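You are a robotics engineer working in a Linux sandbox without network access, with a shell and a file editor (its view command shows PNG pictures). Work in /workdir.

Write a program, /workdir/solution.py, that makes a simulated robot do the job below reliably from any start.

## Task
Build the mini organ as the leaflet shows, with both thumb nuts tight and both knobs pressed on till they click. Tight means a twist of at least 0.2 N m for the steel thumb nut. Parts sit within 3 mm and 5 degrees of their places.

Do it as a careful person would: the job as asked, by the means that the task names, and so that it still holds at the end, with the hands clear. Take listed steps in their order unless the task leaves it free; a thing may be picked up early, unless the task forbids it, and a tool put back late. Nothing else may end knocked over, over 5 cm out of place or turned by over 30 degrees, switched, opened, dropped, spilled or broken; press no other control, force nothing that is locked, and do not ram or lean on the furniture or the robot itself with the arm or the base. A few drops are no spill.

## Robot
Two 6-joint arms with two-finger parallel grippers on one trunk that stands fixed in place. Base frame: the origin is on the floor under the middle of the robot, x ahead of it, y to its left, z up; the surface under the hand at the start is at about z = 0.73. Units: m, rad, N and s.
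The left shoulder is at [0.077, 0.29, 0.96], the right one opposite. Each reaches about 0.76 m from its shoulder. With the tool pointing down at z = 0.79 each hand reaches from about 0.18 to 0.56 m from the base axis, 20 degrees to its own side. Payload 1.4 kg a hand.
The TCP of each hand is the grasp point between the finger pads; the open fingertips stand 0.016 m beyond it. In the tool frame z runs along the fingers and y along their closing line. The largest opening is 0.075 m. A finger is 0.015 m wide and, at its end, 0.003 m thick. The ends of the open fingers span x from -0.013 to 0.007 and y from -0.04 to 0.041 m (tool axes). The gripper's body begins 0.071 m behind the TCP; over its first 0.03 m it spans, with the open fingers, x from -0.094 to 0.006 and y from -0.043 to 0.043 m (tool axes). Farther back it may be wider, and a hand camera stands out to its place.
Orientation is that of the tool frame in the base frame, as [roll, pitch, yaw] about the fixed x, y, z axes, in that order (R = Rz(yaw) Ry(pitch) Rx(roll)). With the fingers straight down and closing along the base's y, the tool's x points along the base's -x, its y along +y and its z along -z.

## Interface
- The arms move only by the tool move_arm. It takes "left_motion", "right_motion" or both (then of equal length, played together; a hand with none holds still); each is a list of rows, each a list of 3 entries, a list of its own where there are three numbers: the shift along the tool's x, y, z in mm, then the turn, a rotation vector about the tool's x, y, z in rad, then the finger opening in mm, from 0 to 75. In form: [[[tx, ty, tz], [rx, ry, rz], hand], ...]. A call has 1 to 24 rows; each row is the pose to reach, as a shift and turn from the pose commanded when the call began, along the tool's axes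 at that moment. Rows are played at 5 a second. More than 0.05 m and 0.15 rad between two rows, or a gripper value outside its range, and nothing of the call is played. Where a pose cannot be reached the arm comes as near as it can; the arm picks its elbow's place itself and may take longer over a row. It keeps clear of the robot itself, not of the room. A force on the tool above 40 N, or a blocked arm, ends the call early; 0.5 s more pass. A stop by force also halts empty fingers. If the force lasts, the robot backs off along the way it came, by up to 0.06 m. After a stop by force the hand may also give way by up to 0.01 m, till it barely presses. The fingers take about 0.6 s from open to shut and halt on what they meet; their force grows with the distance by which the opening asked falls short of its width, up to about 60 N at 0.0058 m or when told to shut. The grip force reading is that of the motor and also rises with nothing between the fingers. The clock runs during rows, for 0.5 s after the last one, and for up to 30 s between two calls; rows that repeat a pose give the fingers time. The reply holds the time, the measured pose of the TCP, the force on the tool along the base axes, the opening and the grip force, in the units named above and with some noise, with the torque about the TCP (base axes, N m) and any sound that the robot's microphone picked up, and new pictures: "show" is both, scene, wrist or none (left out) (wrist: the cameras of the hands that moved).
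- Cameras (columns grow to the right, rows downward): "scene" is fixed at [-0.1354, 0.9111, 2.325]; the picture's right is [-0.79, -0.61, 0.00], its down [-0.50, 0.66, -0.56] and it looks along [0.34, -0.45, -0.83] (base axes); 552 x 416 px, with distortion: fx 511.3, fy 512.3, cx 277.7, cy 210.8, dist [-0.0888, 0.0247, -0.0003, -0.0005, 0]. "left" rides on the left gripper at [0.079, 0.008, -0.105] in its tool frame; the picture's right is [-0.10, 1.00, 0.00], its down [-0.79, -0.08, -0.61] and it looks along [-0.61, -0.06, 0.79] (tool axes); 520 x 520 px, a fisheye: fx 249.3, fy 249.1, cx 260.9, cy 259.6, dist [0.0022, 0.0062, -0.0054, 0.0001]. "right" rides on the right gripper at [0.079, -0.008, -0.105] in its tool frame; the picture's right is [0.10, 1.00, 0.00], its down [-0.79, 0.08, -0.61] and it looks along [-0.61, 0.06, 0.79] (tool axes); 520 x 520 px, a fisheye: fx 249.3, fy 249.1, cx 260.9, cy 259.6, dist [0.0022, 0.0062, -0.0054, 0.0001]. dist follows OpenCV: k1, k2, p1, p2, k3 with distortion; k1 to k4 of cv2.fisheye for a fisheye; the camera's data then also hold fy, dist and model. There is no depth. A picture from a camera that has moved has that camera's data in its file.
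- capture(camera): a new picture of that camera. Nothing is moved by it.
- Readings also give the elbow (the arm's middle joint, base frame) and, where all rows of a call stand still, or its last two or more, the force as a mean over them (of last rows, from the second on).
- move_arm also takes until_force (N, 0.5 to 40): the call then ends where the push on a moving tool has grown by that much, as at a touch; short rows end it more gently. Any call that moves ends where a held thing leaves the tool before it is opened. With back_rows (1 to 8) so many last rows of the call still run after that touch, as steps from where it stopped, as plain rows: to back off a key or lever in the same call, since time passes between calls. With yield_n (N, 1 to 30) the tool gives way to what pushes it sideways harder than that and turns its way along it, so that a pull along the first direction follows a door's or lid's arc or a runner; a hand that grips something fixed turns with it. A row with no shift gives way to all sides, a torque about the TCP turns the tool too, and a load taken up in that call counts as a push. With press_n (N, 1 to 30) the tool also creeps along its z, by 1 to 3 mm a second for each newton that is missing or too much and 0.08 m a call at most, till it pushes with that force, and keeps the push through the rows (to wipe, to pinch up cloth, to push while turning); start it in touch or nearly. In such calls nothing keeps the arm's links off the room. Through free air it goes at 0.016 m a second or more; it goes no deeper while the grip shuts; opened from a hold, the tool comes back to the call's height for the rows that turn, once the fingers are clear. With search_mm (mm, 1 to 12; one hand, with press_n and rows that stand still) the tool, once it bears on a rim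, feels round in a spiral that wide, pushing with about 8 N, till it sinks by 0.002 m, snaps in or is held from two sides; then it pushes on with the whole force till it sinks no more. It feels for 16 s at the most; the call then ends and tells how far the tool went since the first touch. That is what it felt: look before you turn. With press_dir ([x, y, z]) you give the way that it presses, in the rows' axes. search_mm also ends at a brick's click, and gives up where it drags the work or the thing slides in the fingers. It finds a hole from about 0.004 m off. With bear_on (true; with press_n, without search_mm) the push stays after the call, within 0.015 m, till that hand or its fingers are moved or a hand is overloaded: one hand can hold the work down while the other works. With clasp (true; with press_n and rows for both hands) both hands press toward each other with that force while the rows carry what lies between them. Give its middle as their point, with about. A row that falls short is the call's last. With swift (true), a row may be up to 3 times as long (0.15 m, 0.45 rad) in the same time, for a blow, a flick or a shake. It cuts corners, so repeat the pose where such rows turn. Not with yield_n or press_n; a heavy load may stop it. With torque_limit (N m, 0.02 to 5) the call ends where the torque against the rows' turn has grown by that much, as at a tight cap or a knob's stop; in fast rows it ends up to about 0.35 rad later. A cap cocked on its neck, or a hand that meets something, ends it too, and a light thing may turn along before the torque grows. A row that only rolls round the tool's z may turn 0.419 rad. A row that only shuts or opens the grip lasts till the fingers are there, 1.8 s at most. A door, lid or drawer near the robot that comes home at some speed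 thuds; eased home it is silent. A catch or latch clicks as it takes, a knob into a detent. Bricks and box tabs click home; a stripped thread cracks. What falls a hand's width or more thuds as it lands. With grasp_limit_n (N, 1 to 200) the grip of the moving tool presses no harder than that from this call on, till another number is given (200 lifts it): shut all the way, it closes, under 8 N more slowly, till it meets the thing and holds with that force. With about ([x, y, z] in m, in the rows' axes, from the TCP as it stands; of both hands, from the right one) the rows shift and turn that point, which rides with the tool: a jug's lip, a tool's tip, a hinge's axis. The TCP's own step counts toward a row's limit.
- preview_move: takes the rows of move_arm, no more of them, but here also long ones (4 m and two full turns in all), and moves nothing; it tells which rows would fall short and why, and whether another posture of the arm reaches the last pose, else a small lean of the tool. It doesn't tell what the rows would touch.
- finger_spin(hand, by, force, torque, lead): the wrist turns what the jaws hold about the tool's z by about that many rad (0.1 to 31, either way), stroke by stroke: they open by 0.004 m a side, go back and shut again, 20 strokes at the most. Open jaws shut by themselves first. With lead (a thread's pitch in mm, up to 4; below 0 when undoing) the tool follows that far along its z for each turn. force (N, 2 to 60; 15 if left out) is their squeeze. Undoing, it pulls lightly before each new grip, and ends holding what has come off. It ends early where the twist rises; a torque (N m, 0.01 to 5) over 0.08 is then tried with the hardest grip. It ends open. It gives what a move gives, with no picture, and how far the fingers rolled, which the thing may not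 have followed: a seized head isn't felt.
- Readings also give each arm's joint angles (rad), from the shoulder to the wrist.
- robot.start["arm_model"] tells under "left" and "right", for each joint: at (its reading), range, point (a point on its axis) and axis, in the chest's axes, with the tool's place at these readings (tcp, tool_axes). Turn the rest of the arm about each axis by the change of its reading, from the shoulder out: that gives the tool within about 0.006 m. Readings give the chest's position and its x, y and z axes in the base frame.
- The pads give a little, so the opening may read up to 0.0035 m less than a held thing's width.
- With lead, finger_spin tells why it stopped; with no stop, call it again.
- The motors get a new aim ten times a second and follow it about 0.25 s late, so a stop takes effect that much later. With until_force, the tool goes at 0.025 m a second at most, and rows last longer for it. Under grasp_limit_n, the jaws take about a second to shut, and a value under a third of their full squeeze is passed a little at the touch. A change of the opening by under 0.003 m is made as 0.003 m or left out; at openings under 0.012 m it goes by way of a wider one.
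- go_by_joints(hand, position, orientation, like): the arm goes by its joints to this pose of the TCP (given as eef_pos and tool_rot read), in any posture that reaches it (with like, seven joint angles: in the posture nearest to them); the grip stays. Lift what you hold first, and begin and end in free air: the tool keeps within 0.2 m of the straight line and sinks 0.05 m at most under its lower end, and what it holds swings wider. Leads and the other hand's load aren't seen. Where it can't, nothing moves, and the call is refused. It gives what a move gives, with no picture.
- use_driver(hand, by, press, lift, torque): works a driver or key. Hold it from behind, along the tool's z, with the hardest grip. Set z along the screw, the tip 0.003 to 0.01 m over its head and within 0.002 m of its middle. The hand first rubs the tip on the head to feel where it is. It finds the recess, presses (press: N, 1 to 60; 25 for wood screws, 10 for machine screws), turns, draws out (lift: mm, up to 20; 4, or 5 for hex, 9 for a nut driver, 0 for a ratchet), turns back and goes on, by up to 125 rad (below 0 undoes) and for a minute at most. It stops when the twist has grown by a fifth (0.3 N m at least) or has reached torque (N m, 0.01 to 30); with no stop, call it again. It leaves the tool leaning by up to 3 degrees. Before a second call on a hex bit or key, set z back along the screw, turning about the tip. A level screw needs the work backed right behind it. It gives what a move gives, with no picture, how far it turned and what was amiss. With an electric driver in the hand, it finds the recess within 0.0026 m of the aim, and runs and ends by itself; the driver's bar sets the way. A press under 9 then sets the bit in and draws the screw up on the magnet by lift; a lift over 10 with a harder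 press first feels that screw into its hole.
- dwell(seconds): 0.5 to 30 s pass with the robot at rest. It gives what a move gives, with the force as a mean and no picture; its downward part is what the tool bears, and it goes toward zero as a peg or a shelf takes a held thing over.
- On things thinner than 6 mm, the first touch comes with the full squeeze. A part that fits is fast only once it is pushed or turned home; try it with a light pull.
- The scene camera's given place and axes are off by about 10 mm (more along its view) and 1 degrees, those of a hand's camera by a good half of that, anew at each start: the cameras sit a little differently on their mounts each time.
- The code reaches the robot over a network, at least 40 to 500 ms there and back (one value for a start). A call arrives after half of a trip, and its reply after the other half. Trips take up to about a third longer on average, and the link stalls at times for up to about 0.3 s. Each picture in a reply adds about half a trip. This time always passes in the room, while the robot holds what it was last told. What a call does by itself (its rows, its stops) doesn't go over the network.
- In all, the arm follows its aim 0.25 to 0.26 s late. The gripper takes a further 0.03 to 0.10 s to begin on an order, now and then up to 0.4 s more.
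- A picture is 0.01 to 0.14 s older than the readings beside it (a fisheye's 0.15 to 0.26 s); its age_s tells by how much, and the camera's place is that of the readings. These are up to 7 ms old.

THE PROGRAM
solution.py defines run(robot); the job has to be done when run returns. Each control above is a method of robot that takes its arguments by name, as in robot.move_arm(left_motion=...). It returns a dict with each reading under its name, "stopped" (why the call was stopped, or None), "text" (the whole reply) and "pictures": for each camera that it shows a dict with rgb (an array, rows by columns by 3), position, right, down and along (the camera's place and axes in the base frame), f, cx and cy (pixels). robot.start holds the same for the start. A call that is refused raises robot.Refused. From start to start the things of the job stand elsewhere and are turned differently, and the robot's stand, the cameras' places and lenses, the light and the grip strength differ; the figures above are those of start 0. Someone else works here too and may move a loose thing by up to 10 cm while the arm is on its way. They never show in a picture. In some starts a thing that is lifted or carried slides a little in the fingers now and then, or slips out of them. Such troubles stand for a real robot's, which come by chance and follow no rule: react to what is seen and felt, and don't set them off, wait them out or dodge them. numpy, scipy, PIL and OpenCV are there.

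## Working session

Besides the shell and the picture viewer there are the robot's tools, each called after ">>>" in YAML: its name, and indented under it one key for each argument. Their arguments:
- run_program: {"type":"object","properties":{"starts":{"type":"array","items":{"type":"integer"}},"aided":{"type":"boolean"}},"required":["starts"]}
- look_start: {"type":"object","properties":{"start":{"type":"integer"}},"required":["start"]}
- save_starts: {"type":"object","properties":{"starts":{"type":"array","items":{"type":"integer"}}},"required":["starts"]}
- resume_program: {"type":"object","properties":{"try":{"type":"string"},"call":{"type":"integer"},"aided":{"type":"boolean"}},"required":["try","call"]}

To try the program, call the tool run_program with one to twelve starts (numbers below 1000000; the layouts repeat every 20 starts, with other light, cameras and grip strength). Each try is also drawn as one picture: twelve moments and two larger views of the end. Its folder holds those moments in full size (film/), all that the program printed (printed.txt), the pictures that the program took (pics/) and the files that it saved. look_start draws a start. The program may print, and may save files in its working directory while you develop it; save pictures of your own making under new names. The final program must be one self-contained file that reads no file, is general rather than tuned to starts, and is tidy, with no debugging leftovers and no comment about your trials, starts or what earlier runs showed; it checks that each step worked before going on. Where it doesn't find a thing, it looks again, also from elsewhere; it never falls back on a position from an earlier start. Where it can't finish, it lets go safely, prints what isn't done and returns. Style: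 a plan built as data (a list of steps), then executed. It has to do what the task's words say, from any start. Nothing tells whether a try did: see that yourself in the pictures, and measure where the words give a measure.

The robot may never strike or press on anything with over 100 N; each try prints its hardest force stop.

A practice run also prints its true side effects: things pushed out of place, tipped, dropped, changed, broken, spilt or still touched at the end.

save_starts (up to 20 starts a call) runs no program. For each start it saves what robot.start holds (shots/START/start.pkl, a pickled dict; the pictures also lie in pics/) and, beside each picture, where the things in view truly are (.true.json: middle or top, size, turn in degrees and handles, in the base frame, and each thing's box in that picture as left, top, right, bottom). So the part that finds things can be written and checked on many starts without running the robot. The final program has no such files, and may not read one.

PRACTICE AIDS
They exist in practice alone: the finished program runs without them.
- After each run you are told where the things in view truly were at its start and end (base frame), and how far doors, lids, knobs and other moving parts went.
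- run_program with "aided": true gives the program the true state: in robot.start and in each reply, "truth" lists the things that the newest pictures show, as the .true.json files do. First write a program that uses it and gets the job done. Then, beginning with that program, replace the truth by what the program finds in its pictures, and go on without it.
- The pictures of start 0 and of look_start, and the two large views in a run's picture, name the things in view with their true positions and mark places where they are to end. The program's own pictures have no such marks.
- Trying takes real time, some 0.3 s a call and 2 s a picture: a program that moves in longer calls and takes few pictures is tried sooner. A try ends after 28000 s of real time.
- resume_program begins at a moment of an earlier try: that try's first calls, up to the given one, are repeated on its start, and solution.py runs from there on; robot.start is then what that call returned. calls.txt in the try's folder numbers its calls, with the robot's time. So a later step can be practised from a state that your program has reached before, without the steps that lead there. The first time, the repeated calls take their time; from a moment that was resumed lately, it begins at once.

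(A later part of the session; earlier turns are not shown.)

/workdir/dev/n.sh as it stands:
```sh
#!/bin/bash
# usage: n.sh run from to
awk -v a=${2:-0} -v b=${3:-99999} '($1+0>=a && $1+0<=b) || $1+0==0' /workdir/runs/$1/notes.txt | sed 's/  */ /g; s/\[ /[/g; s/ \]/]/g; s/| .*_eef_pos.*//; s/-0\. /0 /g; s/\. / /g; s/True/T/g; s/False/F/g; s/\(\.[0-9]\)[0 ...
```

View /workdir/dev/v/a.png

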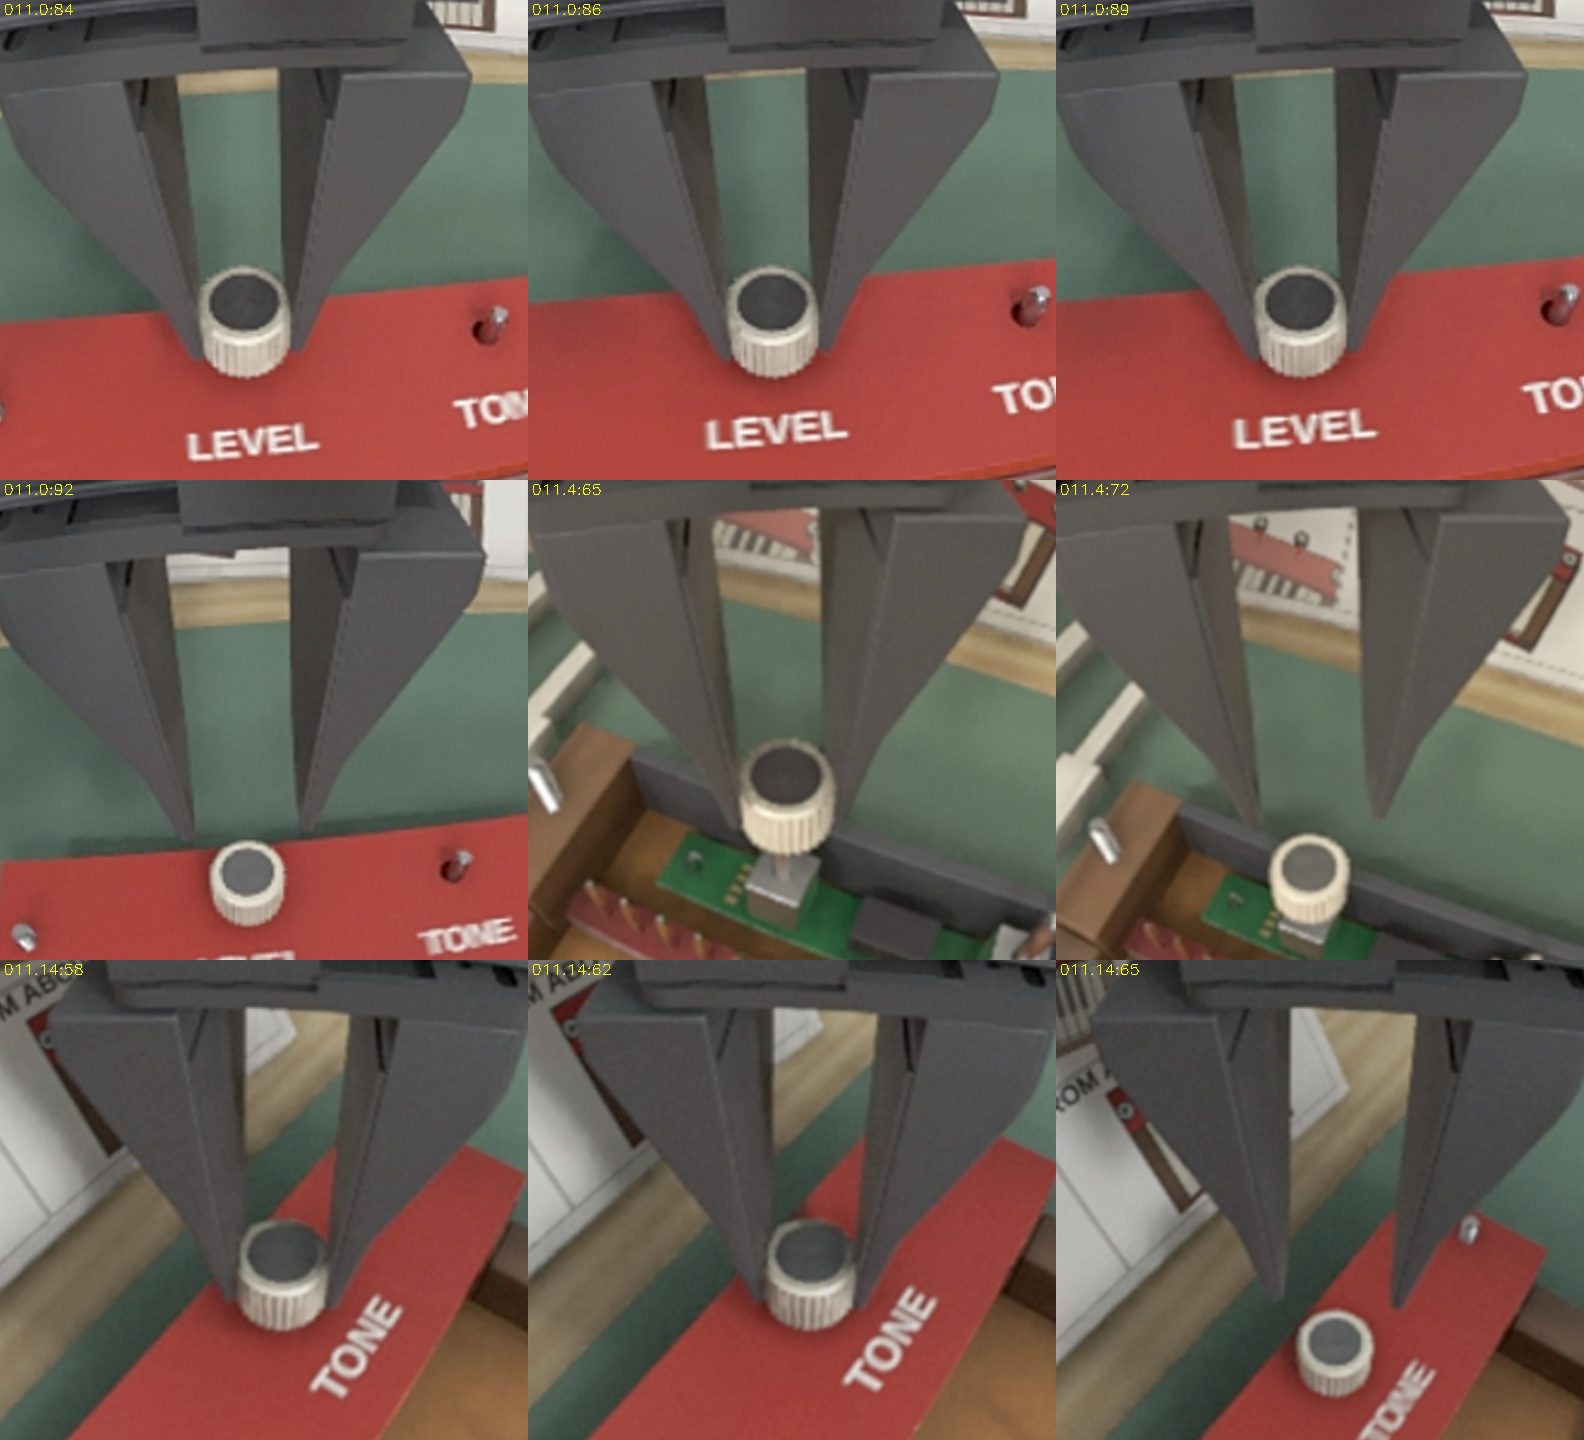

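```bash
cd /workdir; W=170 dev/n.sh 011_start12 38 44; echo; W=170 dev/n.sh 011_start14 25 47; echo;  W=150 dev/n.sh 011_start2 14 | grep -v "pick.* T \|things +.*- \[\]"
```

```text
 39 121 pick nut T moved [-0.5 -0.1 0 0 0.2 -0.5] miss [-1.5 0.8 -1.9]
 40 124 pick nut T moved [-0.3 0 0 0.1 0.5 -0.2] miss [-0.1 0.4 0.]
 42 127 shut [0.1 0.4 -0.6 -0.1 -0.2 -0.2] gap 23.3 of 24.0 54.6
 43 129 STOP move_arm stopped in row 6 (left hand): the held thing left the tool; the commanded pose is now the measured one t: 129.1 
 43 129 STUCK the nut has slipped out of the fingers
 43 129 search [331.1 406.] ['nut']
 44 133 things + ['nut'] - []
 44 133 PLAN ('nut', [334.0, 462.0], 'left', 'cost 0.0', [0.0, 0.0, 4.0], 'pitch 0', F)

 26 105 SEATED board T [-0.1 -0.1 -0.5 0.2 -0.1 0.3]
 26 105 PLAN ('cover', [439.0, -282.0], 'right', 'cost 0.3', [0.0, 0.0, 3.0], 'pitch 5', F)
 28 112 pick cover T moved [-0.1 -0.1 0 0 0 -0.] miss [1 0 0.3]
 29 115 pick cover T moved [-0.1 -0.1 0 0 0 -0.] miss [-1.8 0 -1.1]
 31 119 shut [0.5 -0.3 -0.5 0.1 0.1 -0.1] gap 57.1 of 58.5 59.8
 32 122 STOP move_arm stopped in row 6 (right hand): the held thing left the tool; the commanded pose is now the measured one t: 121.5 
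 32 122 STUCK the cover has slipped out of the fingers
 32 122 search [438.9 -281.3] ['cover']
 34 128 things + ['cover'] - []
 34 128 PLAN ('cover', [435.0, -281.0], 'right', 'cost 0.3', [0.0, 0.0, 3.0], 'pitch 5', F)
 36 136 pick cover T moved [-0.3 -0.3 0 0 0 -0.1] miss [-0.8 0.7 -2.2]
 37 139 pick cover T moved [-0.4 -0.5 0.1 0 -0.1 -0.1] miss [-2.1 0.4 -0.9]
 39 143 shut [0.5 -1 0.1 0.1 0 0.] gap 57.1 of 58.5 60.1
 42 155 carry TT [0.2 0 -4.2 0.6 -0.5 0.1] at [1.2 -0.8 45.4 0.6 -0.1 0.]
 43 157 carry TT [0.2 0 -4.4 0.6 -0.6 0.1] at [-2.5 -0.2 26.3 -0.2 0 0.1]
 44 159 carry TT [0.2 0 -4.5 0.5 -0.5 0.1] at [-0.9 1.2 26.3 0 0 0.2]
 45 161 carry TT [0.2 0 -4.5 0.5 -0.5 0.1] at [0.8 0.9 25.8 0.2 0 0.1]
 46 164 carry TT [0.2 0 -4.4 0.6 -0.5 0.1] at [0.5 -1 15 0.1 -0.2 -0.1]
 47 166 carry TT [0.2 -0.1 -4.6 0.7 -0.5 0.1] at [-0.2 -1.1 0.1 0.1 0.2 -0.1]

 15 74 handy [406.7 -8.7] from [536.7 21.3]
 15 74 PLAN ('strip', [385.0, 7.0], 'right', 'cost 4.1', [0.0, 0.0, 1.0], 'pitch 5', [480.0, -332.0])
 20 90 shut [-0.5 0.1 0.7 -0.2 -0.2 0.1] gap 13.3 of 13.8 14.4
 23 102 carry TF [0 0 -1.7 1.2 0.7 0.4]
 34 131 shut [0.1 -0.6 -1.1 -0.1 0.3 0.2] gap 5.8 of 6.0 53.3
 35 136 pulled [4.8 0.3 -0.2] [-0.2 -0.4 -0.1] [6.1, 1.3, 0.6]
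 39 148 case at [413.4 -6.5 737.7] -0.0
 39 148 PLAN None
 41 158 things + [] - ['cover']
 41 158 search [612.3 -263.6] ['cover']
 42 161 PLAN None
 42 161 RAKE [512.1 -264.]
 42 161 PLAN ('board', [505.0, -223.0], 'right', 'cost 3.5', [0.0, 0.0, 10.0], 'pitch 45', [576.0, -8.0])
 44 171 things + [] - ['black key']
 46 177 pick board F moved [-0.1 0.4 0.1 0.1 0.1 -0.] miss [-1 1.3 -0.7]
 46 177 search [401.8 -247.7] ['black key']
 48 186 PLAN ('board', [505.0, -223.0], 'right', 'cost 3.5', [0.0, 0.0, 10.0], 'pitch 45', [576.0, -8.0])
 52 202 pick board F moved [0.1 0 0 0 0 0.] miss [0.7 -0.3 0.6]
 52 202 PLAN ('board', [505.0, -223.0], 'right', 'cost 3.5', [0.0, 0.0, 10.0], 'pitch 45', [576.0, -8.0])
 55 213 pick board F moved [0.1 0 0 0 0 0.] miss [0.7 -0.3 3.3]
 55 213 PLAN ('board', [505.0, -223.0], 'right', 'cost 3.5', [0.0, 0.0, 10.0], 'pitch 45', [576.0, -8.0])
 58 223 pick board F moved [0 0 0 0 0 0.] miss [-0.8 1.7 1.1]
 58 223 PLAN ('board', [505.0, -223.0], 'right', 'cost 3.5', [0.0, 0.0, 10.0], 'pitch 45', [576.0, -8.0])
 61 233 pick board F moved [0 0 0 0 0 0.] miss [1.1 -1.1 1.1]
 61 233 PLAN ('board', [505.0, -223.0], 'right', 'cost 3.5', [0.0, 0.0, 10.0], 'pitch 45', [576.0, -8.0])
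 64 243 pick board F moved [0 0 0 0 0 0.] miss [-0.2 -0.7 1.9]
 64 243 PLAN ('board', [505.0, -223.0], 'right', 'cost 3.6', [0.0, 0.0, 10.0], 'pitch 45', [576.0, -8.0])
 67 254 pick board F moved [0 0 0 0 0 0.] miss [0.5 0.4 2.4]
 67 254 PLAN ('board', [505.0, -223.0], 'right', 'cost 3.6', [0.0, 0.0, 10.0], 'pitch 45', [576.0, -8.0])
 70 264 pick board F moved [0 0 0 0 0 0.] miss [-0.1 -0.6 0.3]
 70 264 PLAN ('board', [505.0, -223.0], 'right', 'cost 3.6', [0.0, 0.0, 10.0], 'pitch 45', [576.0, -8.0])
 73 274 pick board F moved [0 0 0 0 0 0.] miss [-0.2 1.1 0.4]
 73 274 PLAN ('board', [505.0, -223.0], 'right', 'cost 3.6', [0.0, 0.0, 10.0], 'pitch 45', [576.0, -8.0])
 76 284 pick board F moved [0 0 0 0 0 0.] miss [0.7 -0.1 2.]
 76 284 PLAN ('board', [505.0, -223.0], 'right', 'cost 3.7', [0.0, 0.0, 10.0], 'pitch 45', [576.0, -8.0])
 79 295 pick board F moved [0 0 0 0 0 0.] miss [0 0.2 0.5]
 79 295 PLAN ('board', [505.0, -223.0], 'right', 'cost 3.6', [0.0, 0.0, 10.0], 'pitch 45', [576.0, -8.0])
 82 305 pick board F moved [0 0 0 0 0 0.] miss [-0.9 -0.6 -0.2]
 82 305 STUCK the way for the cover cannot be cleared
 82 305 PLAN None
 84 314 PLAN None
 84 314 RAKE [512.8 -263.2]
 84 314 PLAN ('board', [505.0, -223.0], 'right', 'cost 3.6', [0.0, 0.0, 10.0], 'pitch 45', [576.0, -8.0])
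 88 330 pick board F moved [0 0 0 0 0 0.] miss [0.3 -0.6 0.3]
 88 330 PLAN ('board', [505.0, -223.0], 'right', 'cost 3.6', [0.0, 0.0, 10.0], 'pitch 45', [576.0, -8.0])
 91 340 pick board F moved [0 0 0 0 0 0.] miss [0 0.6 0.5]
 91 340 PLAN ('board', [505.0, -223.0], 'right', 'cost 3.6', [0.0, 0.0, 10.0], 'pitch 45', [576.0, -8.0])
 94 350 pick board F moved [0 0 0 0 0 0.] miss [-1.2 0.4 1.2]
 94 350 PLAN ('board', [505.0, -223.0], 'right', 'cost 3.6', [0.0, 0.0, 10.0], 'pitch 45', [576.0, -8.0])
 97 360 pick board F moved [0 0 0 0 0 0.] miss [-0.2 -0.3 -0.4]
 97 360 PLAN ('board', [505.0, -223.0], 'right', 'cost 3.6', [0.0, 0.0, 10.0], 'pitch 45', [576.0, -8.0])
100 371 pick board F moved [0 0 0 0 0 0.] miss [0.3 -0.2 1.8]
100 371 PLAN ('board', [506.0, -223.0], 'right', 'cost 3.6', [0.0, 0.0, 10.0], 'pitch 45', [576.0, -8.0])
103 381 pick board F moved [0 0 0 0 0 0.] miss [-1.2 1 0.7]
103 381 PLAN ('board', [506.0, -223.0], 'right', 'cost 3.6', [0.0, 0.0, 10.0], 'pitch 45', [576.0, -8.0])
106 392 pick board F moved [0 0 0 0 0 0.] miss [-0.6 0.4 -1.2]
106 392 PLAN ('board', [506.0, -223.0], 'right', 'cost 3.6', [0.0, 0.0, 10.0], 'pitch 45', [576.0, -8.0])
109 402 pick board F moved [0 0 0 0 0 0.] miss [-0.7 1 2.2]
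109 402 PLAN ('board', [506.0, -223.0], 'right', 'cost 3.8', [0.0, 0.0, 10.0], 'pitch 45', [576.0, -8.0])
110 406 things + [] - ['black key']
112 413 pick board F moved [0 0 0 0 0 -0.] miss [1 -0.9 0.9]
112 413 search [402 -247.9] ['black key']
114 421 PLAN ('board', [505.0, -223.0], 'right', 'cost 3.6', [0.0, 0.0, 10.0], 'pitch 45', [576.0, -8.0])
118 437 pick board F moved [0.1 0 0 0 0 0.] miss [-0.7 0.2 -0.9]
118 437 PLAN ('board', [505.0, -223.0], 'right', 'cost 3.6', [0.0, 0.0, 10.0], 'pitch 45', [576.0, -8.0])
121 447 pick board F moved [0 0 0 0 0 0.] miss [0.1 -0.7 0.2]
121 447 PLAN ('board', [506.0, -223.0], 'right', 'cost 3.6', [0.0, 0.0, 10.0], 'pitch 45', [576.0, -8.0])
124 457 pick board F moved [0 0 0 0 0 0.] miss [-0.1 0.7 1.7]
124 457 STUCK the way for the cover cannot be cleared
124 457 end cpu 65.8
```

```bash
cd /workdir; cat src/70_grasps.py
```

```text
# ---------------------------------------------------------------- choosing grasps and places

# A grasp has the tool's pose in the thing's frame, the width that it spans, its cost, and how the thing
# has to lean when it is put down.
Grasp = namedtuple('Grasp', 'tool width cost rest')
Move = namedtuple('Move', 'cost thing arm grasp taken place seat')
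HOVER = 70.


def holds(kind):
    """Where a thing may be taken: the fingertips' place, the width there, the tool's yaw and roll, and a cost."""
    if kind in WHITE_KEYS:
        left, right = TAIL_CUTS[kind]
        middle, width = (right - left) / 2, 22.3 - left - right
        return ([((x, middle, z), width, 0, 0, cost) for x, z, cost in ((-12, 4, 0), (-10, 9.5, 0.15), (22, 5, 0.4), (52, 4, 0.9))]
                + [((-48, 0, 5), 22.3, 0, 0, 0.9)]
                + [((x, 0, 8), 16, 0, roll, 1) for x in (-45, 0) for roll in (90, -90)])
    return {
        'black key': [((x, 0, z), 10.3, 0, 0, cost) for x, z, cost in ((0, 17.5, 0), (-25, 17.5, 0.5), (33, 6, 0.9))],
        'strip': [((0, y, 0.8), 13.8, 90, 0, abs(y) / 80) for y in (0, 25, -25, 50, -50)],
        'board': [((0, 0, 7), 23.8, 0, 0, 0), ((0, 0, 6), 13.6, 90, 0, 0.1)],
        'cover': [((0, y, z), 58.5, 90, 0, abs(y) / 70 + z / 30) for y in (0, 23.5, -23.5, 50, -50, 80, -80) for z in (2.5, 5.2)],
        'nut': [((0, 0, 4.5), 24, yaw, 0, 0) for yaw in range(0, 180, 30)],
        'knob': [((0, 0, 4.5), 21.5, yaw, 0, 0) for yaw in range(0, 180, 30)],
        'case': [((-89, y, 14), 6, 90, 0, 0) for y in (0, 20, -20, 40, -40, 60, -60)]
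        + [((x, y, 22), 23.2, 0, 0, 0.3) for x in (-78, -45, -10) for y in (106.1, -106.1)],
    }[kind]


@lru_cache(maxsize=None)
def grasps(kind):
    found = []
    for (tips, width, yaw, roll, cost), flip, pitch in itertools.product(holds(kind), (0, 180), (-20, -10, 0, 5, 10, 20, 30, 38, 45)):
        tool = shift(*tips) @ turn(x=roll * DEG) @ pointing((yaw + flip) * DEG, pitch * DEG) @ shift(z=-FINGER_TIP)
        rest = turn(x=-0.4 * roll * DEG)
        rest = shift(z=-apply(rest, SHAPES[kind].corners)[:, 2].min()) @ rest
        raised = shift(z=0 if roll else 5 * abs(np.sin(pitch * DEG)))
        found.append(Grasp(raised @ tool, width, cost + abs(pitch - (0 if kind in ROUND else 4)) / (12 if kind in ROUND else 70), rest))
    return found


def askew(grasp, yaw, roll):
    """The tool's pose for taking a thing at a slant, which the closing fingers then straighten."""
    tips = shift(*apply(grasp.tool, (0, 0, FINGER_TIP)))
    return tips @ turn(z=yaw * DEG) @ turn(*np.cross(grasp.tool[:3, 1], UP) * roll * DEG) @ inverse(tips) @ grasp.tool


class Planner:
    """Finds the arm and the grasp that take a thing to its seat, or to a spot from which that can be done."""

    SLANTS = [(yaw, roll) for yaw in (0, 18, -18, 36, -36, 54, -54) for roll in (0, 15, -15)]
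    DETOUR = 2.

    def __init__(self, scene, arms):
        self.scene, self.arms = scene, arms

    def room(self, tool, gap, bodies):
        """How far the gripper stays from some bodies, each a kind and a pose; up to 12 mm."""
        gripper, least = gripper_shape(round(gap)), 12.
        for kind, frame in bodies:
            shape, between = OBSTACLES[kind], inverse(frame) @ tool
            if length(between[:3, 3] - shape.middle) < shape.radius + 170:
                points = apply(between, gripper.points)
                points = points[shape.bounds.distance(points) < 12]
                if len(points):
                    least = min(least, shape.distance(points).min(), gripper.distance(apply(inverse(between), shape.points)).min())
        corners = apply(tool, gripper.corners)
        return least if (corners[:, 2] > self.scene.mat.floor(corners)).all() else -1.

    def others(self, thing):
        return [(other.kind, other.pose) for other in self.scene.things if other is not thing]

    def opening(self, thing, frame, tool, width):
        """The opening that leaves the fingers most room around a thing at a pose, and that room."""
        bodies, best = self.others(thing) + [(thing.kind, frame)], (width + 6, -9.)
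        for gap in sorted({min(WIDE_OPEN, width + extra) for extra in (26, 18, 12, 7)}, reverse=True):
            if best[1] < (gap - width) / 2:
                best = max(best, (gap, self.room(frame @ tool, gap, bodies)), key=lambda option: option[1])
        return best

    def drop(self, thing, seat, grasp):
        """How far over its seat the thing has to be let go for want of room; endless if it cannot be."""
        for height in (0., 3., 6.8) if thing.kind in WHITE_KEYS else (0.,):
            if self.room(self.scene.case.pose @ shift(z=height) @ seat @ grasp.tool, grasp.width + 4, self.others(thing)) > 0:
                return height
        return np.inf

    @staticmethod
    def strain(arm, tools):
        high = tools.copy()
        high[..., 2, 3] = TRAVEL_HEIGHT
        return np.maximum(arm.strain(tools), 0.3 * arm.strain(high)).reshape(tools.shape[:-2])

    def pickups(self, thing, slants, choice=None):
        """All ways to take the thing up, as moves that lead nowhere yet."""
        options = [(grasp, askew(grasp, *slant), length(slant) / 12) for grasp in choice or grasps(thing.kind) for slant in slants]
        tools = thing.pose @ np.array([option[1] for option in options])
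        strains = np.array([self.strain(arm, tools) for arm in self.arms]) + [option[2] for option in options]
        strains[:, tools[:, 2, 2] > -0.55] = np.inf
        moves = []
        for number in np.argsort(strains.min(0) + [option[0].cost for option in options])[:70]:
            grasp, taken, _ = options[number]
            room = self.opening(thing, thing.pose, taken, grasp.width)[1] if np.isfinite(strains[:, number]).any() else 0
            if room > 1:
                moves += [Move(strain + grasp.cost + max(0, 4 / room - 0.8), thing, arm, grasp, taken, None, None)
                          for arm, strain in zip(self.arms, strains[:, number]) if np.isfinite(strain)]
        return moves

    def seatings(self, thing, seat):
        """All ways to set the thing on its seat, as moves that start nowhere yet."""
        turns = 12 if thing.kind in ROUND else 2 if thing.kind in ('strip', 'board') else 1
        seats = np.array([seat @ turn(z=2 * np.pi * number / turns) for number in range(turns)])
        tools = (self.scene.case.pose @ seats)[:, None] @ np.array([grasp.tool for grasp in grasps(thing.kind)])
        moves = []
        for arm in self.arms:
            for grasp, strains in zip(grasps(thing.kind), self.strain(arm, tools).T):
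                wobble = (thing.kind == 'nut') * (180 - lean(grasp.tool) / DEG)
                fit = lean(grasp.rest) < 0.1 and wobble < 6
                for number in np.argsort(strains)[:min(4, np.isfinite(strains).sum() * fit)]:
                    cost = 1.5 * strains[number] + 2 * grasp.cost + wobble + self.drop(thing, seats[number], grasp) / 10
                    if np.isfinite(cost):
                        moves.append(Move(cost, thing, arm, grasp, None, None, seats[number]))
                        break
        return moves

    def spots(self, thing, reserved):
        """The free places on the mat for a thing, and a cost for how tight each is."""
        mat, shape = self.scene.mat, thing.shape
        free = ((mat.inside(mat.cells) > -4) & (mat.cells[..., 0] > CHEST_FRONT + 25)).astype(np.uint8)
        for corners in [apply(frame, SHAPES[kind].corners) for kind, frame in self.others(thing)] + reserved:
            cv2.fillConvexPoly(free, cv2.convexHull(np.round((corners - mat.cells[0, 0])[:, :2] / mat.CELL).astype(np.int32)), 0)
        clear = cv2.distanceTransform(free, cv2.DIST_L2, 3) * mat.CELL
        outline = np.array(list(itertools.product(*(np.linspace(low, high, int(2 + (high - low) / 18))
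                                                    for low, high in zip(shape.low[:2], shape.high[:2])), [0])))
        stride = 6 if thing.kind in ROUND else 3
        cells = np.argwhere(clear[::stride, ::stride] > 14) * stride
        frames, costs = [], []
        for yaw in np.arange(0, 360, 30 if thing.kind in ROUND else 15) * DEG + heading(mat.frame):
            steps = np.round(apply(turn(z=yaw), outline)[:, :2] / mat.CELL).astype(int) @ (1, clear.shape[1])
            gaps = clear.take(steps[:, None] + cells @ (clear.shape[1], 1), mode='clip').min(0)
            kept = (gaps > 13) & ((gaps < 26) | (cells % 6 == 0).all(1))
            frames += [flat(*mat.cells[row, column], yaw) for row, column in cells[kept]]
            costs += list((36 - gaps[kept]).clip(0) / 12)
        return np.reshape(frames, (-1, 4, 4)), np.array(costs)

    def cheapest_at(self, moves, frames):
        """For each frame, the least cost of one of the moves with the thing lying there, and that move's number."""
        unlike = {(move.arm, *move.grasp.tool[2 if move.thing.kind in ROUND else slice(3), :3].round(2).flat, round(move.grasp.tool[1, 3] / 120)): n
                  for n, move in sorted(enumerate(moves), key=lambda item: -item[1].cost)}
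        best = list(unlike.values())
        costs = np.array([moves[n].cost + self.strain(moves[n].arm, frames @ moves[n].grasp.rest @ moves[n].grasp.tool) for n in best])
        return costs.min(0), np.array(best)[costs.argmin(0)]

    def reach_cost(self, frames):
        """How hard it is to work straight down on the studs and shafts, with the case at each of the frames."""
        total = 0
        for x, y, toll in ((STUD_X, STUD_Y, 1), (SHAFT_X, SHAFT_Y, 0.12)):
            for side in (1, -1):
                total += np.min([arm.strain(frames @ shift(x, side * y, 85) @ pointing(-0.3 * arm.side, pitch * DEG)) + pitch * toll
                                 for arm in self.arms for pitch in (0, 5, 10, 20)], axis=0).clip(0, 20)
        return total

    @staticmethod
    def swept(thing, frame):
        """The corners of the area that a thing crosses as it slides to a frame, with a margin."""
        corners = thing.shape.bounds.corners + 15 * np.sign(thing.shape.bounds.corners)
        return np.vstack([apply(thing.pose, corners), apply(frame, corners)])

    def in_the_way(self, thing, frame):
        hull = ConvexHull(self.swept(thing, frame)[:, :2]).equations
        return [other for other in self.scene.things if other is not thing and not other.parent
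                and (apply(other.pose, other.shape.points)[:, :2] @ hull[:, :2].T + hull[:, 2]).max(1).min() < 0]

    def handy_place(self):
        """Where the case is best worked on, weighing the reach against the trouble of getting it there."""
        case = self.scene.case
        steps = np.array(list(itertools.product(range(-140, 41, 10), range(-130, 131, 10))))
        frames = np.array([shift(*step) @ case.pose for step in steps])
        costs = self.reach_cost(frames) + np.linalg.norm(steps, axis=1) / 100 + steps.any(1)
        costs[[self.scene.mat.inside(apply(frame, case.shape.bounds.corners)).min() < -7 or frame[0, 3] < 335 for frame in frames]] += 99
        return min((cost + sum(0.7 + (other.kind in WHITE_KEYS) for other in self.in_the_way(case, frame)), n, frame)
                   for n, (cost, frame) in enumerate(zip(costs, frames)) if cost < costs.min() + 4)[2]

    def plan_pull(self, frame):
        """The best move that draws the case to a frame, held where the pull does not turn it; or None."""
        case = self.scene.case
        way = unit((inverse(case.pose) @ frame)[:3, 3])
        ahead = [grasp._replace(cost=grasp.cost + abs(np.cross(way, tips)[2]) / 20)
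                 for grasp in grasps('case') for tips in [apply(grasp.tool, (0, 0, FINGER_TIP))] if way @ tips > 70]
        moves = [move._replace(cost=move.cost + self.strain(move.arm, frame @ move.grasp.tool), place=frame)
                 for move in self.pickups(case, self.SLANTS[:1], ahead)]
        return min((move for move in moves if np.isfinite(move.cost)), key=lambda move: move.cost, default=None)

    def plan_rake(self, thing):
        """The best move that draws a far thing nearer with both fingertips behind it, or None."""
        middle, moves = apply(thing.pose, thing.shape.middle), []
        across = wrapped(2 * heading(thing.pose) + np.pi * thing.kind.endswith('key')) / 2
        behind = flat(*middle[:2], self.scene.mat.floor(middle) + 6, across)
        behind = behind @ shift(apply(inverse(behind) @ thing.pose, thing.shape.corners)[:, 0].max() + 20)
        for step in itertools.product(range(-200, -20, 25), (0, 25, -25, 50, -50)):
            place = shift(*step) @ thing.pose
            others = self.in_the_way(thing, place)
            if self.scene.case not in others and self.scene.mat.inside(apply(place, thing.shape.corners)).min() > 0:
                for arm, pitch in itertools.product(self.arms, (10, 20, 30, 38)):
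                    tool = behind @ pointing(0, pitch * DEG) @ shift(z=-FINGER_TIP)
                    cost = arm.strain([tool, shift(*step) @ tool]).sum() + len(others) + abs(step[1] / step[0]) * 4 + pitch / 50
                    cost += abs(length((place[:3, 3] - arm.chain.points[0])[:2]) - 400) / 15
                    if np.isfinite(cost) and self.room(tool, WIDE_OPEN, self.others(None)) > 1:
                        moves.append(Move(cost, thing, arm, None, inverse(thing.pose) @ tool, place, None))
        return min(moves, key=lambda move: move.cost, default=None)

    def plan(self, thing, seat, reserved=(), beat=np.inf):
        """The best next move for a thing, or None. Without a seat it is only put out of the reserved areas."""
        pickups = self.pickups(thing, self.SLANTS[:1])
        if min((move.cost for move in pickups), default=9) > 2.5:
            pickups += self.pickups(thing, self.SLANTS[1:])
        seatings = [] if seat is None else self.seatings(thing, seat)
        moves = [pickup._replace(cost=pickup.cost + seating.cost, seat=seating.seat) for pickup in pickups for seating in seatings
                 if pickup.arm is seating.arm and pickup.grasp is seating.grasp]
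        least = min((move.cost for move in pickups), default=np.inf) + min((move.cost for move in seatings), default=0)
        if least + self.DETOUR < min([move.cost for move in moves] + [beat]) and (seatings or seat is None):
            frames, costs = self.spots(thing, list(reserved))
            if len(frames):
                first, numbers = self.cheapest_at(pickups, frames)
                handy = seatings or [Move(grasp.cost, thing, arm, grasp, None, None, None) for arm in self.arms for grasp in grasps(thing.kind)]
                costs += first + self.cheapest_at(handy, frames)[0].clip(0, 12) + self.DETOUR
                costs += sum(np.linalg.norm((frames - end.pose)[:, :2, 3], axis=1) for end in (thing, self.scene.case)) / 1500
                moves.append(pickups[numbers[costs.argmin()]]._replace(cost=costs.min(), place=frames[costs.argmin()]))
        return min((move for move in moves if move.cost < beat), key=lambda move: move.cost, default=None)
```

```bash
cd /workdir; cat src/30_view.py
```

```text
# ---------------------------------------------------------------- pictures

# Each paint: the two ends of its range of tints (log of red and of blue over green, less the mat's), the
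# width of that range, and its lowest and highest brightness (log, less that of the mat nearby).
PAINTS = {
    'mat': ((0, 0), (0.02, 0.01), 0.035, -0.4, 0.5),
    'table': ((0.27, -0.1), (0.38, -0.18), 0.035, -1., 1.),
    'seam': ((0.1, -0.03), (0.22, -0.08), 0.035, -1., 0.4),
    'brown': ((0.45, -0.04), (0.54, -0.17), 0.035, -1.5, 0.5),
    'orange': ((0.6, -0.27), (0.65, -0.48), 0.045, -1.5, 0.7),
    'felt': ((0.6, 0.1), (0.75, 0.1), 0.06, -1.5, 0.5),
    'red': ((0.9, 0.08), (1.35, 0.03), 0.08, -1.5, 0.3),
    'green': ((-0.22, -0.15), (-0.6, -0.35), 0.05, -1., 0.5),
    'blue': ((0.1, 0.27), (0.14, 0.24), 0.035, -0.4, 1.),
    'white': ((0.19, 0.02), (0.26, 0.08), 0.035, 0., 1.5),
    'steel': ((0.2, 0.15), (0.23, 0.18), 0.035, 0., 1.5),
    'black': ((0.1, 0.07), (0.26, 0.18), 0.04, -2., -0.1),
}
PICTURE_RIM = 272


class Balance:
    """A camera's colour cast, as the tint of the mat in the picture that has shown most of it."""

    def __init__(self):
        self.tint, self.share = np.float32([-0.22, -0.15]), 0.01

    def correct(self, red, blue):
        tints, tint = np.c_[red[::4, ::4].ravel(), blue[::4, ::4].ravel()], self.tint
        for width in (0.12, 0.08, 0.05):
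            near = np.linalg.norm(tints - tint, axis=1) < width
            tint = np.median(tints[near], axis=0) if near.any() else tint
        if near.mean() > self.share and tint[0] < -0.14:
            self.tint, self.share = tint, near.mean()
        return red - self.tint[0], blue - self.tint[1]


class View:
    """One picture of a hand's fisheye camera, with its edges and the chance of each paint at each pixel."""

    def __init__(self, picture, balance):
        self.lens, self.balance = picture, balance
        rgb = picture['rgb'].astype(np.float32)
        self.grey = rgb.mean(2)
        smooth = cv2.GaussianBlur(2.5 * rgb - 1.5 * self.grey[..., None], (0, 0), 0.6)
        self.slopes = [cv2.Sobel(smooth, -1, *order, scale=1 / 8) for order in ((1, 0), (0, 1))]
        self.grain = float(np.median(np.linalg.norm(self.slopes[0][40:300:3, 100:420:3], axis=2)))
        self.chances = self.paint_chances(cv2.GaussianBlur(rgb, (0, 0), 1.) + 8)

    def paint_chances(self, rgb):
        red, green, blue = cv2.split(np.log(rgb))
        red, blue = self.balance.correct(red - green, blue - green)
        mat = (red ** 2 + blue ** 2 < 0.07 ** 2) & (rgb[..., 1] > 30)
        usual = np.median(green[mat][::7]) if mat.mean() > 0.015 else np.float32(4.3)
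        sums = cv2.resize(np.dstack([mat * (green - usual), mat]), None, fx=1 / 8, fy=1 / 8, interpolation=cv2.INTER_AREA)
        sums = cv2.GaussianBlur(sums, (0, 0), 2.5)
        bright = green - usual - cv2.resize(sums[..., 0] / (sums[..., 1] + 0.02), green.shape[::-1])
        noise = (0.6 * self.grain / rgb[..., 1]) ** 2
        chances = {}
        for paint, ((red0, blue0), (red1, blue1), width, darkest, brightest) in PAINTS.items():
            u, v, du, dv = red - red0, blue - blue0, red1 - red0, blue1 - blue0
            share = ((u * du + v * dv) / (du * du + dv * dv)).clip(0, 1)
            away = ((u - share * du) ** 2 + (v - share * dv) ** 2) / (width ** 2 + noise)
            away += ((bright - bright.clip(darkest, brightest)) / 0.2) ** 2
            chances[paint] = np.square(np.square(1 / (1 + away / 8)))
        total = sum(chances.values()) + 0.02
        chances = {paint: chance / total for paint, chance in chances.items()}
        chances['grey'] = chances['black'] + chances['steel'] + chances['white']
        chances['finger'] = chances['grey'] * (green < usual + 0.15)
        chances['black'] += chances['steel'] * (bright < 0.25) + chances['mat'] * (-2 * bright - 0.3).clip(0, 0.6)
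        chances['felt'] += chances['red']
        chances['pale'] = chances['white'] * (bright > 0.3) + chances['steel'] * (bright > -0.1)
        chances['white'] += chances['steel'] * (bright > 0.45)
        chances['ground'] = chances['mat'] + chances['seam'] + chances['table'] + chances['brown']
        chances['brown'] += (chances['orange'] + chances['table']) / 2
        return chances

    def project(self, points):
        """The pixels of points that are given in the camera's frame."""
        off_axis = np.hypot(points[..., 0], points[..., 1]) + 1e-9
        angle = np.arctan2(off_axis, points[..., 2]).clip(0, 1.6)
        scale = angle * np.polyval([*self.lens['dist'][::-1], 1], angle * angle) / off_axis
        return np.stack([self.lens['cx'] + self.lens['f'] * scale * points[..., 0],
                         self.lens['cy'] + self.lens['fy'] * scale * points[..., 1]], -1)

    def holds(self, pixels):
        inside = ((pixels > 4) & (pixels < np.array(self.grey.shape[::-1]) - 5)).all(-1)
        return inside & (np.linalg.norm(pixels - (self.lens['cx'], self.lens['cy']), axis=-1) < PICTURE_RIM)

    @staticmethod
    def read(image, pixels, method=cv2.INTER_LINEAR):
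        """The image's values at a table of pixels."""
        return cv2.remap(image, pixels.astype(np.float32), None, method)

    def edges_near(self, pixels, normals, reach):
        """For each search line, where edges cross it and how clear they are (0 to 1), at every half pixel."""
        steps = np.arange(-reach - 0.5, reach + 0.6, 0.5)
        lines = pixels[:, None] + normals[:, None] * steps[:, None]
        along_u, along_v = (self.read(slope, lines, cv2.INTER_CUBIC) for slope in self.slopes)
        u, v = normals.T[:, :, None, None].astype(np.float32)
        across = np.linalg.norm(along_u * u + along_v * v, axis=2)
        askew = np.linalg.norm(along_u * v - along_v * u, axis=2)[:, 1:-1]
        before, here, after = across[:, :-2], across[:, 1:-1], across[:, 2:]
        strength = (here - askew - self.grain).clip(0) * ((here > before) & (here >= after))
        clear = strength / (strength + 1 + self.grain) * np.sqrt(here / (here.max(1, keepdims=True) + 1e-6))
        places = steps[1:-1] + (0.25 * (before - after) / np.minimum(before - 2 * here + after, -1e-6)).clip(-0.5, 0.5)
        return places, clear


class Match:
    """A shape laid over a picture and moved till it fits. Poses are given in the camera's frame.

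    `doubt` is the covariance of the expected pose, and `covers` lists the shapes and poses that may hide it.
    """

    MOST_SAMPLES = 400

    def __init__(self, view, shape, expected, doubt, covers):
        self.view, self.shape, self.expected, self.doubt = view, shape, expected, doubt
        sight = unit(apply(expected, shape.middle))
        self.covers = [(other, inverse(frame)) for other, frame in covers
                       if length(np.cross(apply(frame, other.middle), sight)) < shape.radius + other.radius]
        self.pose, self.firmness = expected, np.linalg.inv(doubt)
        self.random = np.random.default_rng(0)
        self.edges = self.paint = self.clear = self.holes = 0.
        self.information = np.zeros((6, 6))
        self.pick_samples()

    @property
    def eye(self):
        return inverse(self.pose)[:3, 3]

    @property
    def step(self):
        return offset(self.expected, self.pose)

    @property
    def surprise(self):
        return float(np.sqrt(self.step @ self.firmness @ self.step))

    @property
    def score(self):
        return self.edges + 0.5 * self.paint + 0.5 * self.clear + 0.15 * self.holes

    @property
    def detail(self):
        """How good a view this is: near, steep and unhindered."""
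        return self.shown ** 2 * np.sqrt(abs(unit(self.eye)[2])) / max(length(self.eye), 170)

    @property
    def ends(self):
        """How well the worse end of a long shape was found."""
        across, place = abs(self.shape.along[self.index, 0]) < 0.5, self.shape.points[self.index, 0] / self.shape.high[0]
        return min(self.hits[end].sum() / (end.sum() + 1) for end in (across & (place > 0.8), across & (place < -0.8)))

    def in_sight(self, points):
        points = apply(self.pose, points)
        seen = self.view.holds(self.view.project(points))
        for shape, back in self.covers:
            seen[seen] = ~shape.hides(back[:3, 3], apply(back, points[seen]), 0.5)
        return seen

    def pick_samples(self):
        index = self.shape.edges_seen(self.eye)
        seen = self.in_sight(self.shape.points[index])
        self.shown, self.index = seen.mean(), index[seen]
        if len(self.index) > self.MOST_SAMPLES:
            self.index = self.index[np.linspace(0, len(self.index) - 1, self.MOST_SAMPLES).astype(int)]
        self.visible = len(self.index) >= 16 and self.shown > 0.12

    def motion(self, points):
        """The pixels of the points, and how these move with each of the six numbers of the pose."""
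        seen = apply(self.pose, points)
        pixels = self.view.project(seen)
        shifts = (self.view.project(seen[:, None] + 0.01 * self.pose[:3, :3].T) - pixels[:, None]).transpose(0, 2, 1) / 0.01
        return pixels, np.concatenate([shifts, np.cross(points[:, None], shifts)], axis=2)

    def search_lines(self):
        pixels, motion = self.motion(self.shape.points[self.index])
        along = unit(np.einsum('nij,nj->ni', motion[..., :3], self.shape.along[self.index]))
        normals = along[:, ::-1] * (-1, 1)
        return pixels, normals, np.einsum('ni,nij->nj', normals, motion)

    def probes(self, nearest, farthest):
        """Points so many pixels to both sides of the edges: (points, paint, whether it should show there)."""
        points = self.shape.points[self.index]
        sight = points - self.eye
        aside = unit(np.cross(sight, self.shape.along[self.index])) * np.linalg.norm(sight, axis=1)[:, None]
        aside *= self.random.uniform(nearest, farthest, (len(points), 1)) / self.view.lens['f']
        points = np.vstack([points + aside, points - aside])
        met = self.shape.paints_seen(self.eye, points)
        paints = np.where(met == 'air', np.tile(self.shape.paints[self.shape.owner[self.index]], 2), met)
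        keep = np.array([paint in self.view.chances for paint in paints]) & self.in_sight(points)
        return points[keep], paints[keep], met[keep] != 'air'

    def agreement(self, pixels, paints, inside):
        """How well each probe agrees with the picture, for a table of pixels with a column for each."""
        chance = np.zeros(pixels.shape[:2], np.float32)
        for paint in set(paints):
            chance[:, paints == paint] = self.view.read(self.view.chances[paint], pixels[:, paints == paint])
        return np.where(inside, chance, 1 - chance)

    def fit_paint(self, blur, share):
        """A random search for the pose at which the paints agree best."""
        points, paints, inside = self.probes(1, min(2 + blur, 8))
        if len(points) < 12:
            return
        few = self.random.permutation(len(points))[:150]
        pixels, motion = self.motion(points[few])
        start = self.step
        mean, doubt = np.zeros(6), self.doubt * 1.5 * share
        for _ in range(4 + int(np.log2(blur))):
            steps = self.random.multivariate_normal(mean, doubt, 250, method='cholesky')
            moved = pixels + (steps @ motion.reshape(-1, 6).T).reshape(len(steps), -1, 2)
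            score = self.agreement(moved, paints[few], inside[few]).mean(1)
            score -= 0.002 * ((start + steps) @ self.firmness * (start + steps)).sum(1)
            best = steps[np.argsort(score)[-20:]]
            mean, doubt = best[-8:].mean(0), 0.85 * np.cov(best.T) + 0.15 * doubt
        self.pose = nudged(self.pose, mean)
        self.pick_samples()

    def fit_edges(self, reach):
        """Moves the shape onto the edges that lie within so many pixels."""
        pixels, normals, motion = self.search_lines()
        places, clear = self.view.edges_near(pixels, normals, reach)
        rows, start, step = np.arange(len(pixels)), self.step, np.zeros(6)
        for width in reach * np.array([0.6, 0.45, 0.35, 0.3]):
            weights = clear / (1 + ((places - (motion @ step)[:, None]) / width) ** 2) ** 2
            best = weights.argmax(1)
            weighted = motion.T * weights[rows, best] * min(1, 40 / len(rows)) / (width / 2) ** 2
            self.information = weighted @ motion
            step = np.linalg.solve(self.information + self.firmness, weighted @ places[rows, best] - self.firmness @ start)
        self.hits = ((clear / 0.5).clip(0, 1) * np.exp(-(places - (motion @ step)[:, None]) ** 2 / 1.3)).max(1)
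        self.edges = float(self.hits.mean())
        self.pose = nudged(self.pose, step)

    def hole_darkness(self):
        """How plainly (0 to 1) the holes are darker than their rims; a half if none is in sight."""
        found = []
        for solid in self.shape.solids:
            middle = solid.corners.mean(0)
            if solid.paint == 'hole' and unit(self.eye - middle)[2] > 0.2 and self.in_sight([middle])[0]:
                points = np.vstack([middle, middle + 1.8 * (solid.corners - middle)])
                greys = self.view.read(self.view.grey, self.view.project(apply(self.pose, points))[None])[0]
                found.append(np.clip(4 - 4 * greys[0] / (np.median(greys[1:]) + 1), 0, 1))
        return np.mean(found) if found else 0.5

    def fit(self):
        if self.visible:
            motion = self.search_lines()[2]
            blur = float(np.sqrt(np.percentile((motion @ self.doubt * motion).sum(1), 90)))
            for share, least in ((1, 1.5), (0.6, 12), (0.4, 16)):
                if blur > least and self.visible:
                    self.fit_paint(blur * share, share)
        if self.visible:
            for reach in (5, 3, 2, 2):
                self.fit_edges(reach)
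            points, paints, inside = self.probes(1.5, 4)
            if inside.any():
                agreed = self.agreement(self.view.project(apply(self.pose, points))[None], paints, inside)[0]
                self.paint, self.clear = agreed[inside].mean(), agreed[~inside].sum() / max(1, (~inside).sum())
            self.holes = self.hole_darkness()
        return self
```

```bash
cd /workdir; for s in 3 18; do echo == $s; W=140 dev/n.sh 011_start$s 14 | grep -v "pick.* T \|things +.*- \[\]\|carry TT\|shut" | tail -42; done
```

```text
== 3
103 294 PLAN ('E/B key', [624.0, 382.0], 'left', 'cost 3.8', [-12.0, -3.0, 8.0], 'pitch 45', [552.0, -32.0])
105 299 pick E/B key F moved [0 0 0 0 0 -0.] miss [-1 0.6 1.7]
105 299 PLAN ('E/B key', [624.0, 382.0], 'left', 'cost 3.8', [-12.0, -3.0, 8.0], 'pitch 45', [552.0, -32.0])
107 304 pick E/B key F moved [0 0 0 0 0 -0.] miss [1 0.5 2.9]
107 304 PLAN ('E/B key', [624.0, 382.0], 'left', 'cost 3.8', [-12.0, -3.0, 8.0], 'pitch 45', [552.0, -32.0])
109 309 pick E/B key F moved [0 0 0 0 0 0.] miss [-0.7 -0.2 1.8]
109 309 STUCK the E/B key could not be taken up
109 309 PLAN ('high C key', [684.0, 312.0], 'left', 'cost 4.7', [-12.0, 0.0, 8.0], 'pitch 45', [552.0, -32.0])
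111 318 pick high C key F moved [-0.2 -0.1 -0.2 -0.4 -0.1 0.1] miss [-0.7 -0.5 -0.4]
111 318 PLAN ('high C key', [684.0, 312.0], 'left', 'cost 4.7', [-12.0, 0.0, 8.0], 'pitch 45', [552.0, -32.0])
113 323 pick high C key F moved [0 0 0 -0.2 0 0.1] miss [-0.2 0.1 -0.1]
113 323 PLAN ('high C key', [684.0, 312.0], 'left', 'cost 4.7', [-12.0, 0.0, 8.0], 'pitch 45', [552.0, -32.0])
115 328 pick high C key F moved [0 0 0 -0.1 0 0.] miss [0.5 0.2 2.4]
115 328 PLAN ('high C key', [684.0, 312.0], 'left', 'cost 4.7', [-12.0, 0.0, 8.0], 'pitch 45', [552.0, -32.0])
117 333 pick high C key F moved [0 0 0 -0.1 0 0.] miss [-0.3 -0.1 1.7]
117 333 PLAN ('high C key', [684.0, 312.0], 'left', 'cost 4.7', [-12.0, 0.0, 8.0], 'pitch 45', [552.0, -32.0])
119 338 pick high C key F moved [0 0 0 -0.1 0 0.] miss [0.5 -0.9 2.8]
119 338 PLAN ('high C key', [684.0, 312.0], 'left', 'cost 4.7', [-12.0, 0.0, 8.0], 'pitch 45', [552.0, -32.0])
121 343 pick high C key F moved [0 0 0 0 0 0.] miss [0.4 -0.4 1.7]
121 343 PLAN ('high C key', [684.0, 312.0], 'left', 'cost 4.7', [-12.0, 0.0, 8.0], 'pitch 45', [552.0, -32.0])
123 348 pick high C key F moved [0 0 0 0 0 0.] miss [0.1 0.1 2.5]
123 348 PLAN ('high C key', [684.0, 312.0], 'left', 'cost 4.7', [-12.0, 0.0, 8.0], 'pitch 45', [552.0, -32.0])
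125 354 pick high C key F moved [0 0 0 0 0 0.] miss [-0.1 -0.3 0.5]
125 354 STUCK the high C key could not be taken up
125 354 PLAN ('high C key', [684.0, 312.0], 'left', 'cost 4.7', [-12.0, 0.0, 8.0], 'pitch 45', [552.0, -32.0])
127 358 pick high C key F moved [0 0 0 0 0 0.] miss [0.4 0.1 3.]
127 358 PLAN ('high C key', [684.0, 312.0], 'left', 'cost 4.7', [-12.0, 0.0, 8.0], 'pitch 45', [552.0, -32.0])
129 364 pick high C key F moved [0 0 0 0 0 0.] miss [0.6 0.1 2.9]
129 364 PLAN ('high C key', [684.0, 312.0], 'left', 'cost 4.7', [-12.0, 0.0, 8.0], 'pitch 45', [552.0, -32.0])
131 368 pick high C key F moved [0 0 0 0 0 0.] miss [-0.7 -0.2 1.1]
131 368 PLAN ('high C key', [684.0, 312.0], 'left', 'cost 4.8', [-12.0, 0.0, 8.0], 'pitch 45', [552.0, -32.0])
133 374 pick high C key F moved [0 0 0 0 0 0.] miss [1.1 0.5 2.8]
133 374 PLAN ('high C key', [684.0, 312.0], 'left', 'cost 4.8', [-12.0, 0.0, 8.0], 'pitch 45', [552.0, -32.0])
135 379 pick high C key F moved [0 0 0 0 0 -0.] miss [-0.5 -0.2 -0.4]
135 379 PLAN ('high C key', [684.0, 312.0], 'left', 'cost 4.8', [-12.0, 0.0, 8.0], 'pitch 45', [552.0, -32.0])
137 384 pick high C key F moved [0 0 0 0 0 0.] miss [0.9 -0.6 3.9]
137 384 PLAN ('high C key', [684.0, 312.0], 'left', 'cost 4.8', [-12.0, 0.0, 8.0], 'pitch 45', [552.0, -32.0])
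139 389 pick high C key F moved [0 0 0 0 0 0.] miss [0.4 -0.9 2.3]
139 389 PLAN ('high C key', [684.0, 312.0], 'left', 'cost 4.8', [-12.0, 0.0, 8.0], 'pitch 45', [552.0, -32.0])
141 394 pick high C key F moved [0 0 0 0 0 0.] miss [0.5 0.8 2.5]
141 394 STUCK the high C key could not be taken up
141 394 end cpu 57.2
== 18
 15 68 search [337.8 488.7 738.] ['C/F key']
 17 76 handy [406.6 46.8] from [536.6 76.8]
 17 76 PLAN ('black key', [374.0, -78.0], 'right', 'cost 3.1', [0.0, 0.0, 18.0], 'pitch 5', [552.0, -200.0])
 27 111 carry TF [-0.6 0.7 1.6 0.8 0.9 -0.2]
 30 117 PLAN ('strip', [381.0, 75.0], 'right', 'cost 3.9', [0.0, 0.0, 2.0], 'pitch 10', [468.0, -200.0])
 38 141 things + ['black key'] - ['black key']
 49 172 pulled [4.4 0 0.3] [0 -0.1 -0.1] [3.8, -0.1, 0.0]
 53 182 case at [413.1 46.3 737.7] 0.0
 53 182 PLAN ('E/B key', [582.0, 484.0], 'left', 'cost 0.7', [-12.0, -3.0, 6.0], 'pitch 20', F)
 66 213 SEATED E/B key T [0.8 -0.2 -0.4 -0.2 0.6 -0.5]
 66 213 PLAN ('E/B key', [382.0, 361.0], 'left', 'cost 2.8', [-12.0, -3.0, 4.0], 'pitch 0', [552.0, 136.0])
 68 222 things + ['D/G/A key'] - ['D/G/A key']
 72 231 PLAN ('E/B key', [382.0, 361.0], 'left', 'cost 2.8', [-12.0, -3.0, 4.0], 'pitch 0', [552.0, 136.0])
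 78 242 PLAN ('E/B key', [382.0, 361.0], 'left', 'cost 2.8', [-12.0, -3.0, 4.0], 'pitch 0', [552.0, 136.0])
 84 254 PLAN ('E/B key', [382.0, 364.0], 'left', 'cost 2.8', [-12.0, -3.0, 4.0], 'pitch 0', [552.0, 136.0])
 90 266 PLAN ('E/B key', [382.0, 367.0], 'left', 'cost 2.8', [-12.0, -3.0, 4.0], 'pitch 0', [552.0, 136.0])
 96 277 PLAN ('E/B key', [381.0, 370.0], 'left', 'cost 2.8', [-12.0, -3.0, 4.0], 'pitch 0', [552.0, 136.0])
102 290 PLAN ('E/B key', [381.0, 372.0], 'left', 'cost 2.8', [-12.0, -3.0, 4.0], 'pitch 0', [552.0, 136.0])
108 301 PLAN ('E/B key', [381.0, 374.0], 'left', 'cost 2.8', [-12.0, -3.0, 4.0], 'pitch 0', [552.0, 136.0])
114 313 STUCK the E/B key could not be taken up
114 313 PLAN ('E/B key', [380.0, 377.0], 'left', 'cost 2.8', [-12.0, -3.0, 4.0], 'pitch 0', [552.0, 136.0])
120 324 PLAN ('E/B key', [380.0, 379.0], 'left', 'cost 2.8', [-12.0, -3.0, 4.0], 'pitch 0', [552.0, 136.0])
126 336 PLAN ('E/B key', [380.0, 380.0], 'left', 'cost 2.8', [-12.0, -3.0, 4.0], 'pitch 0', [552.0, 136.0])
132 347 PLAN ('E/B key', [379.0, 383.0], 'left', 'cost 2.8', [-12.0, -3.0, 4.0], 'pitch 0', [552.0, 136.0])
138 359 PLAN ('E/B key', [378.0, 385.0], 'left', 'cost 2.8', [-12.0, -3.0, 4.0], 'pitch 0', [552.0, 136.0])
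144 371 PLAN ('E/B key', [377.0, 388.0], 'left', 'cost 2.8', [-12.0, -3.0, 4.0], 'pitch 0', [552.0, 136.0])
150 382 PLAN ('E/B key', [377.0, 390.0], 'left', 'cost 2.8', [-12.0, -3.0, 4.0], 'pitch 0', [552.0, 136.0])
156 394 PLAN ('E/B key', [376.0, 392.0], 'left', 'cost 2.8', [-12.0, -3.0, 4.0], 'pitch 0', [552.0, 136.0])
163 407 STUCK the E/B key could not be taken up
163 407 PLAN ('high C key', [584.0, 427.0], 'left', 'cost 1.8', [-10.0, 0.0, 11.0], 'pitch 20', F)
176 437 SEATED high C key T [0.9 0.5 -0.6 -0.4 0.4 0.1]
176 437 end cpu 51.1
```

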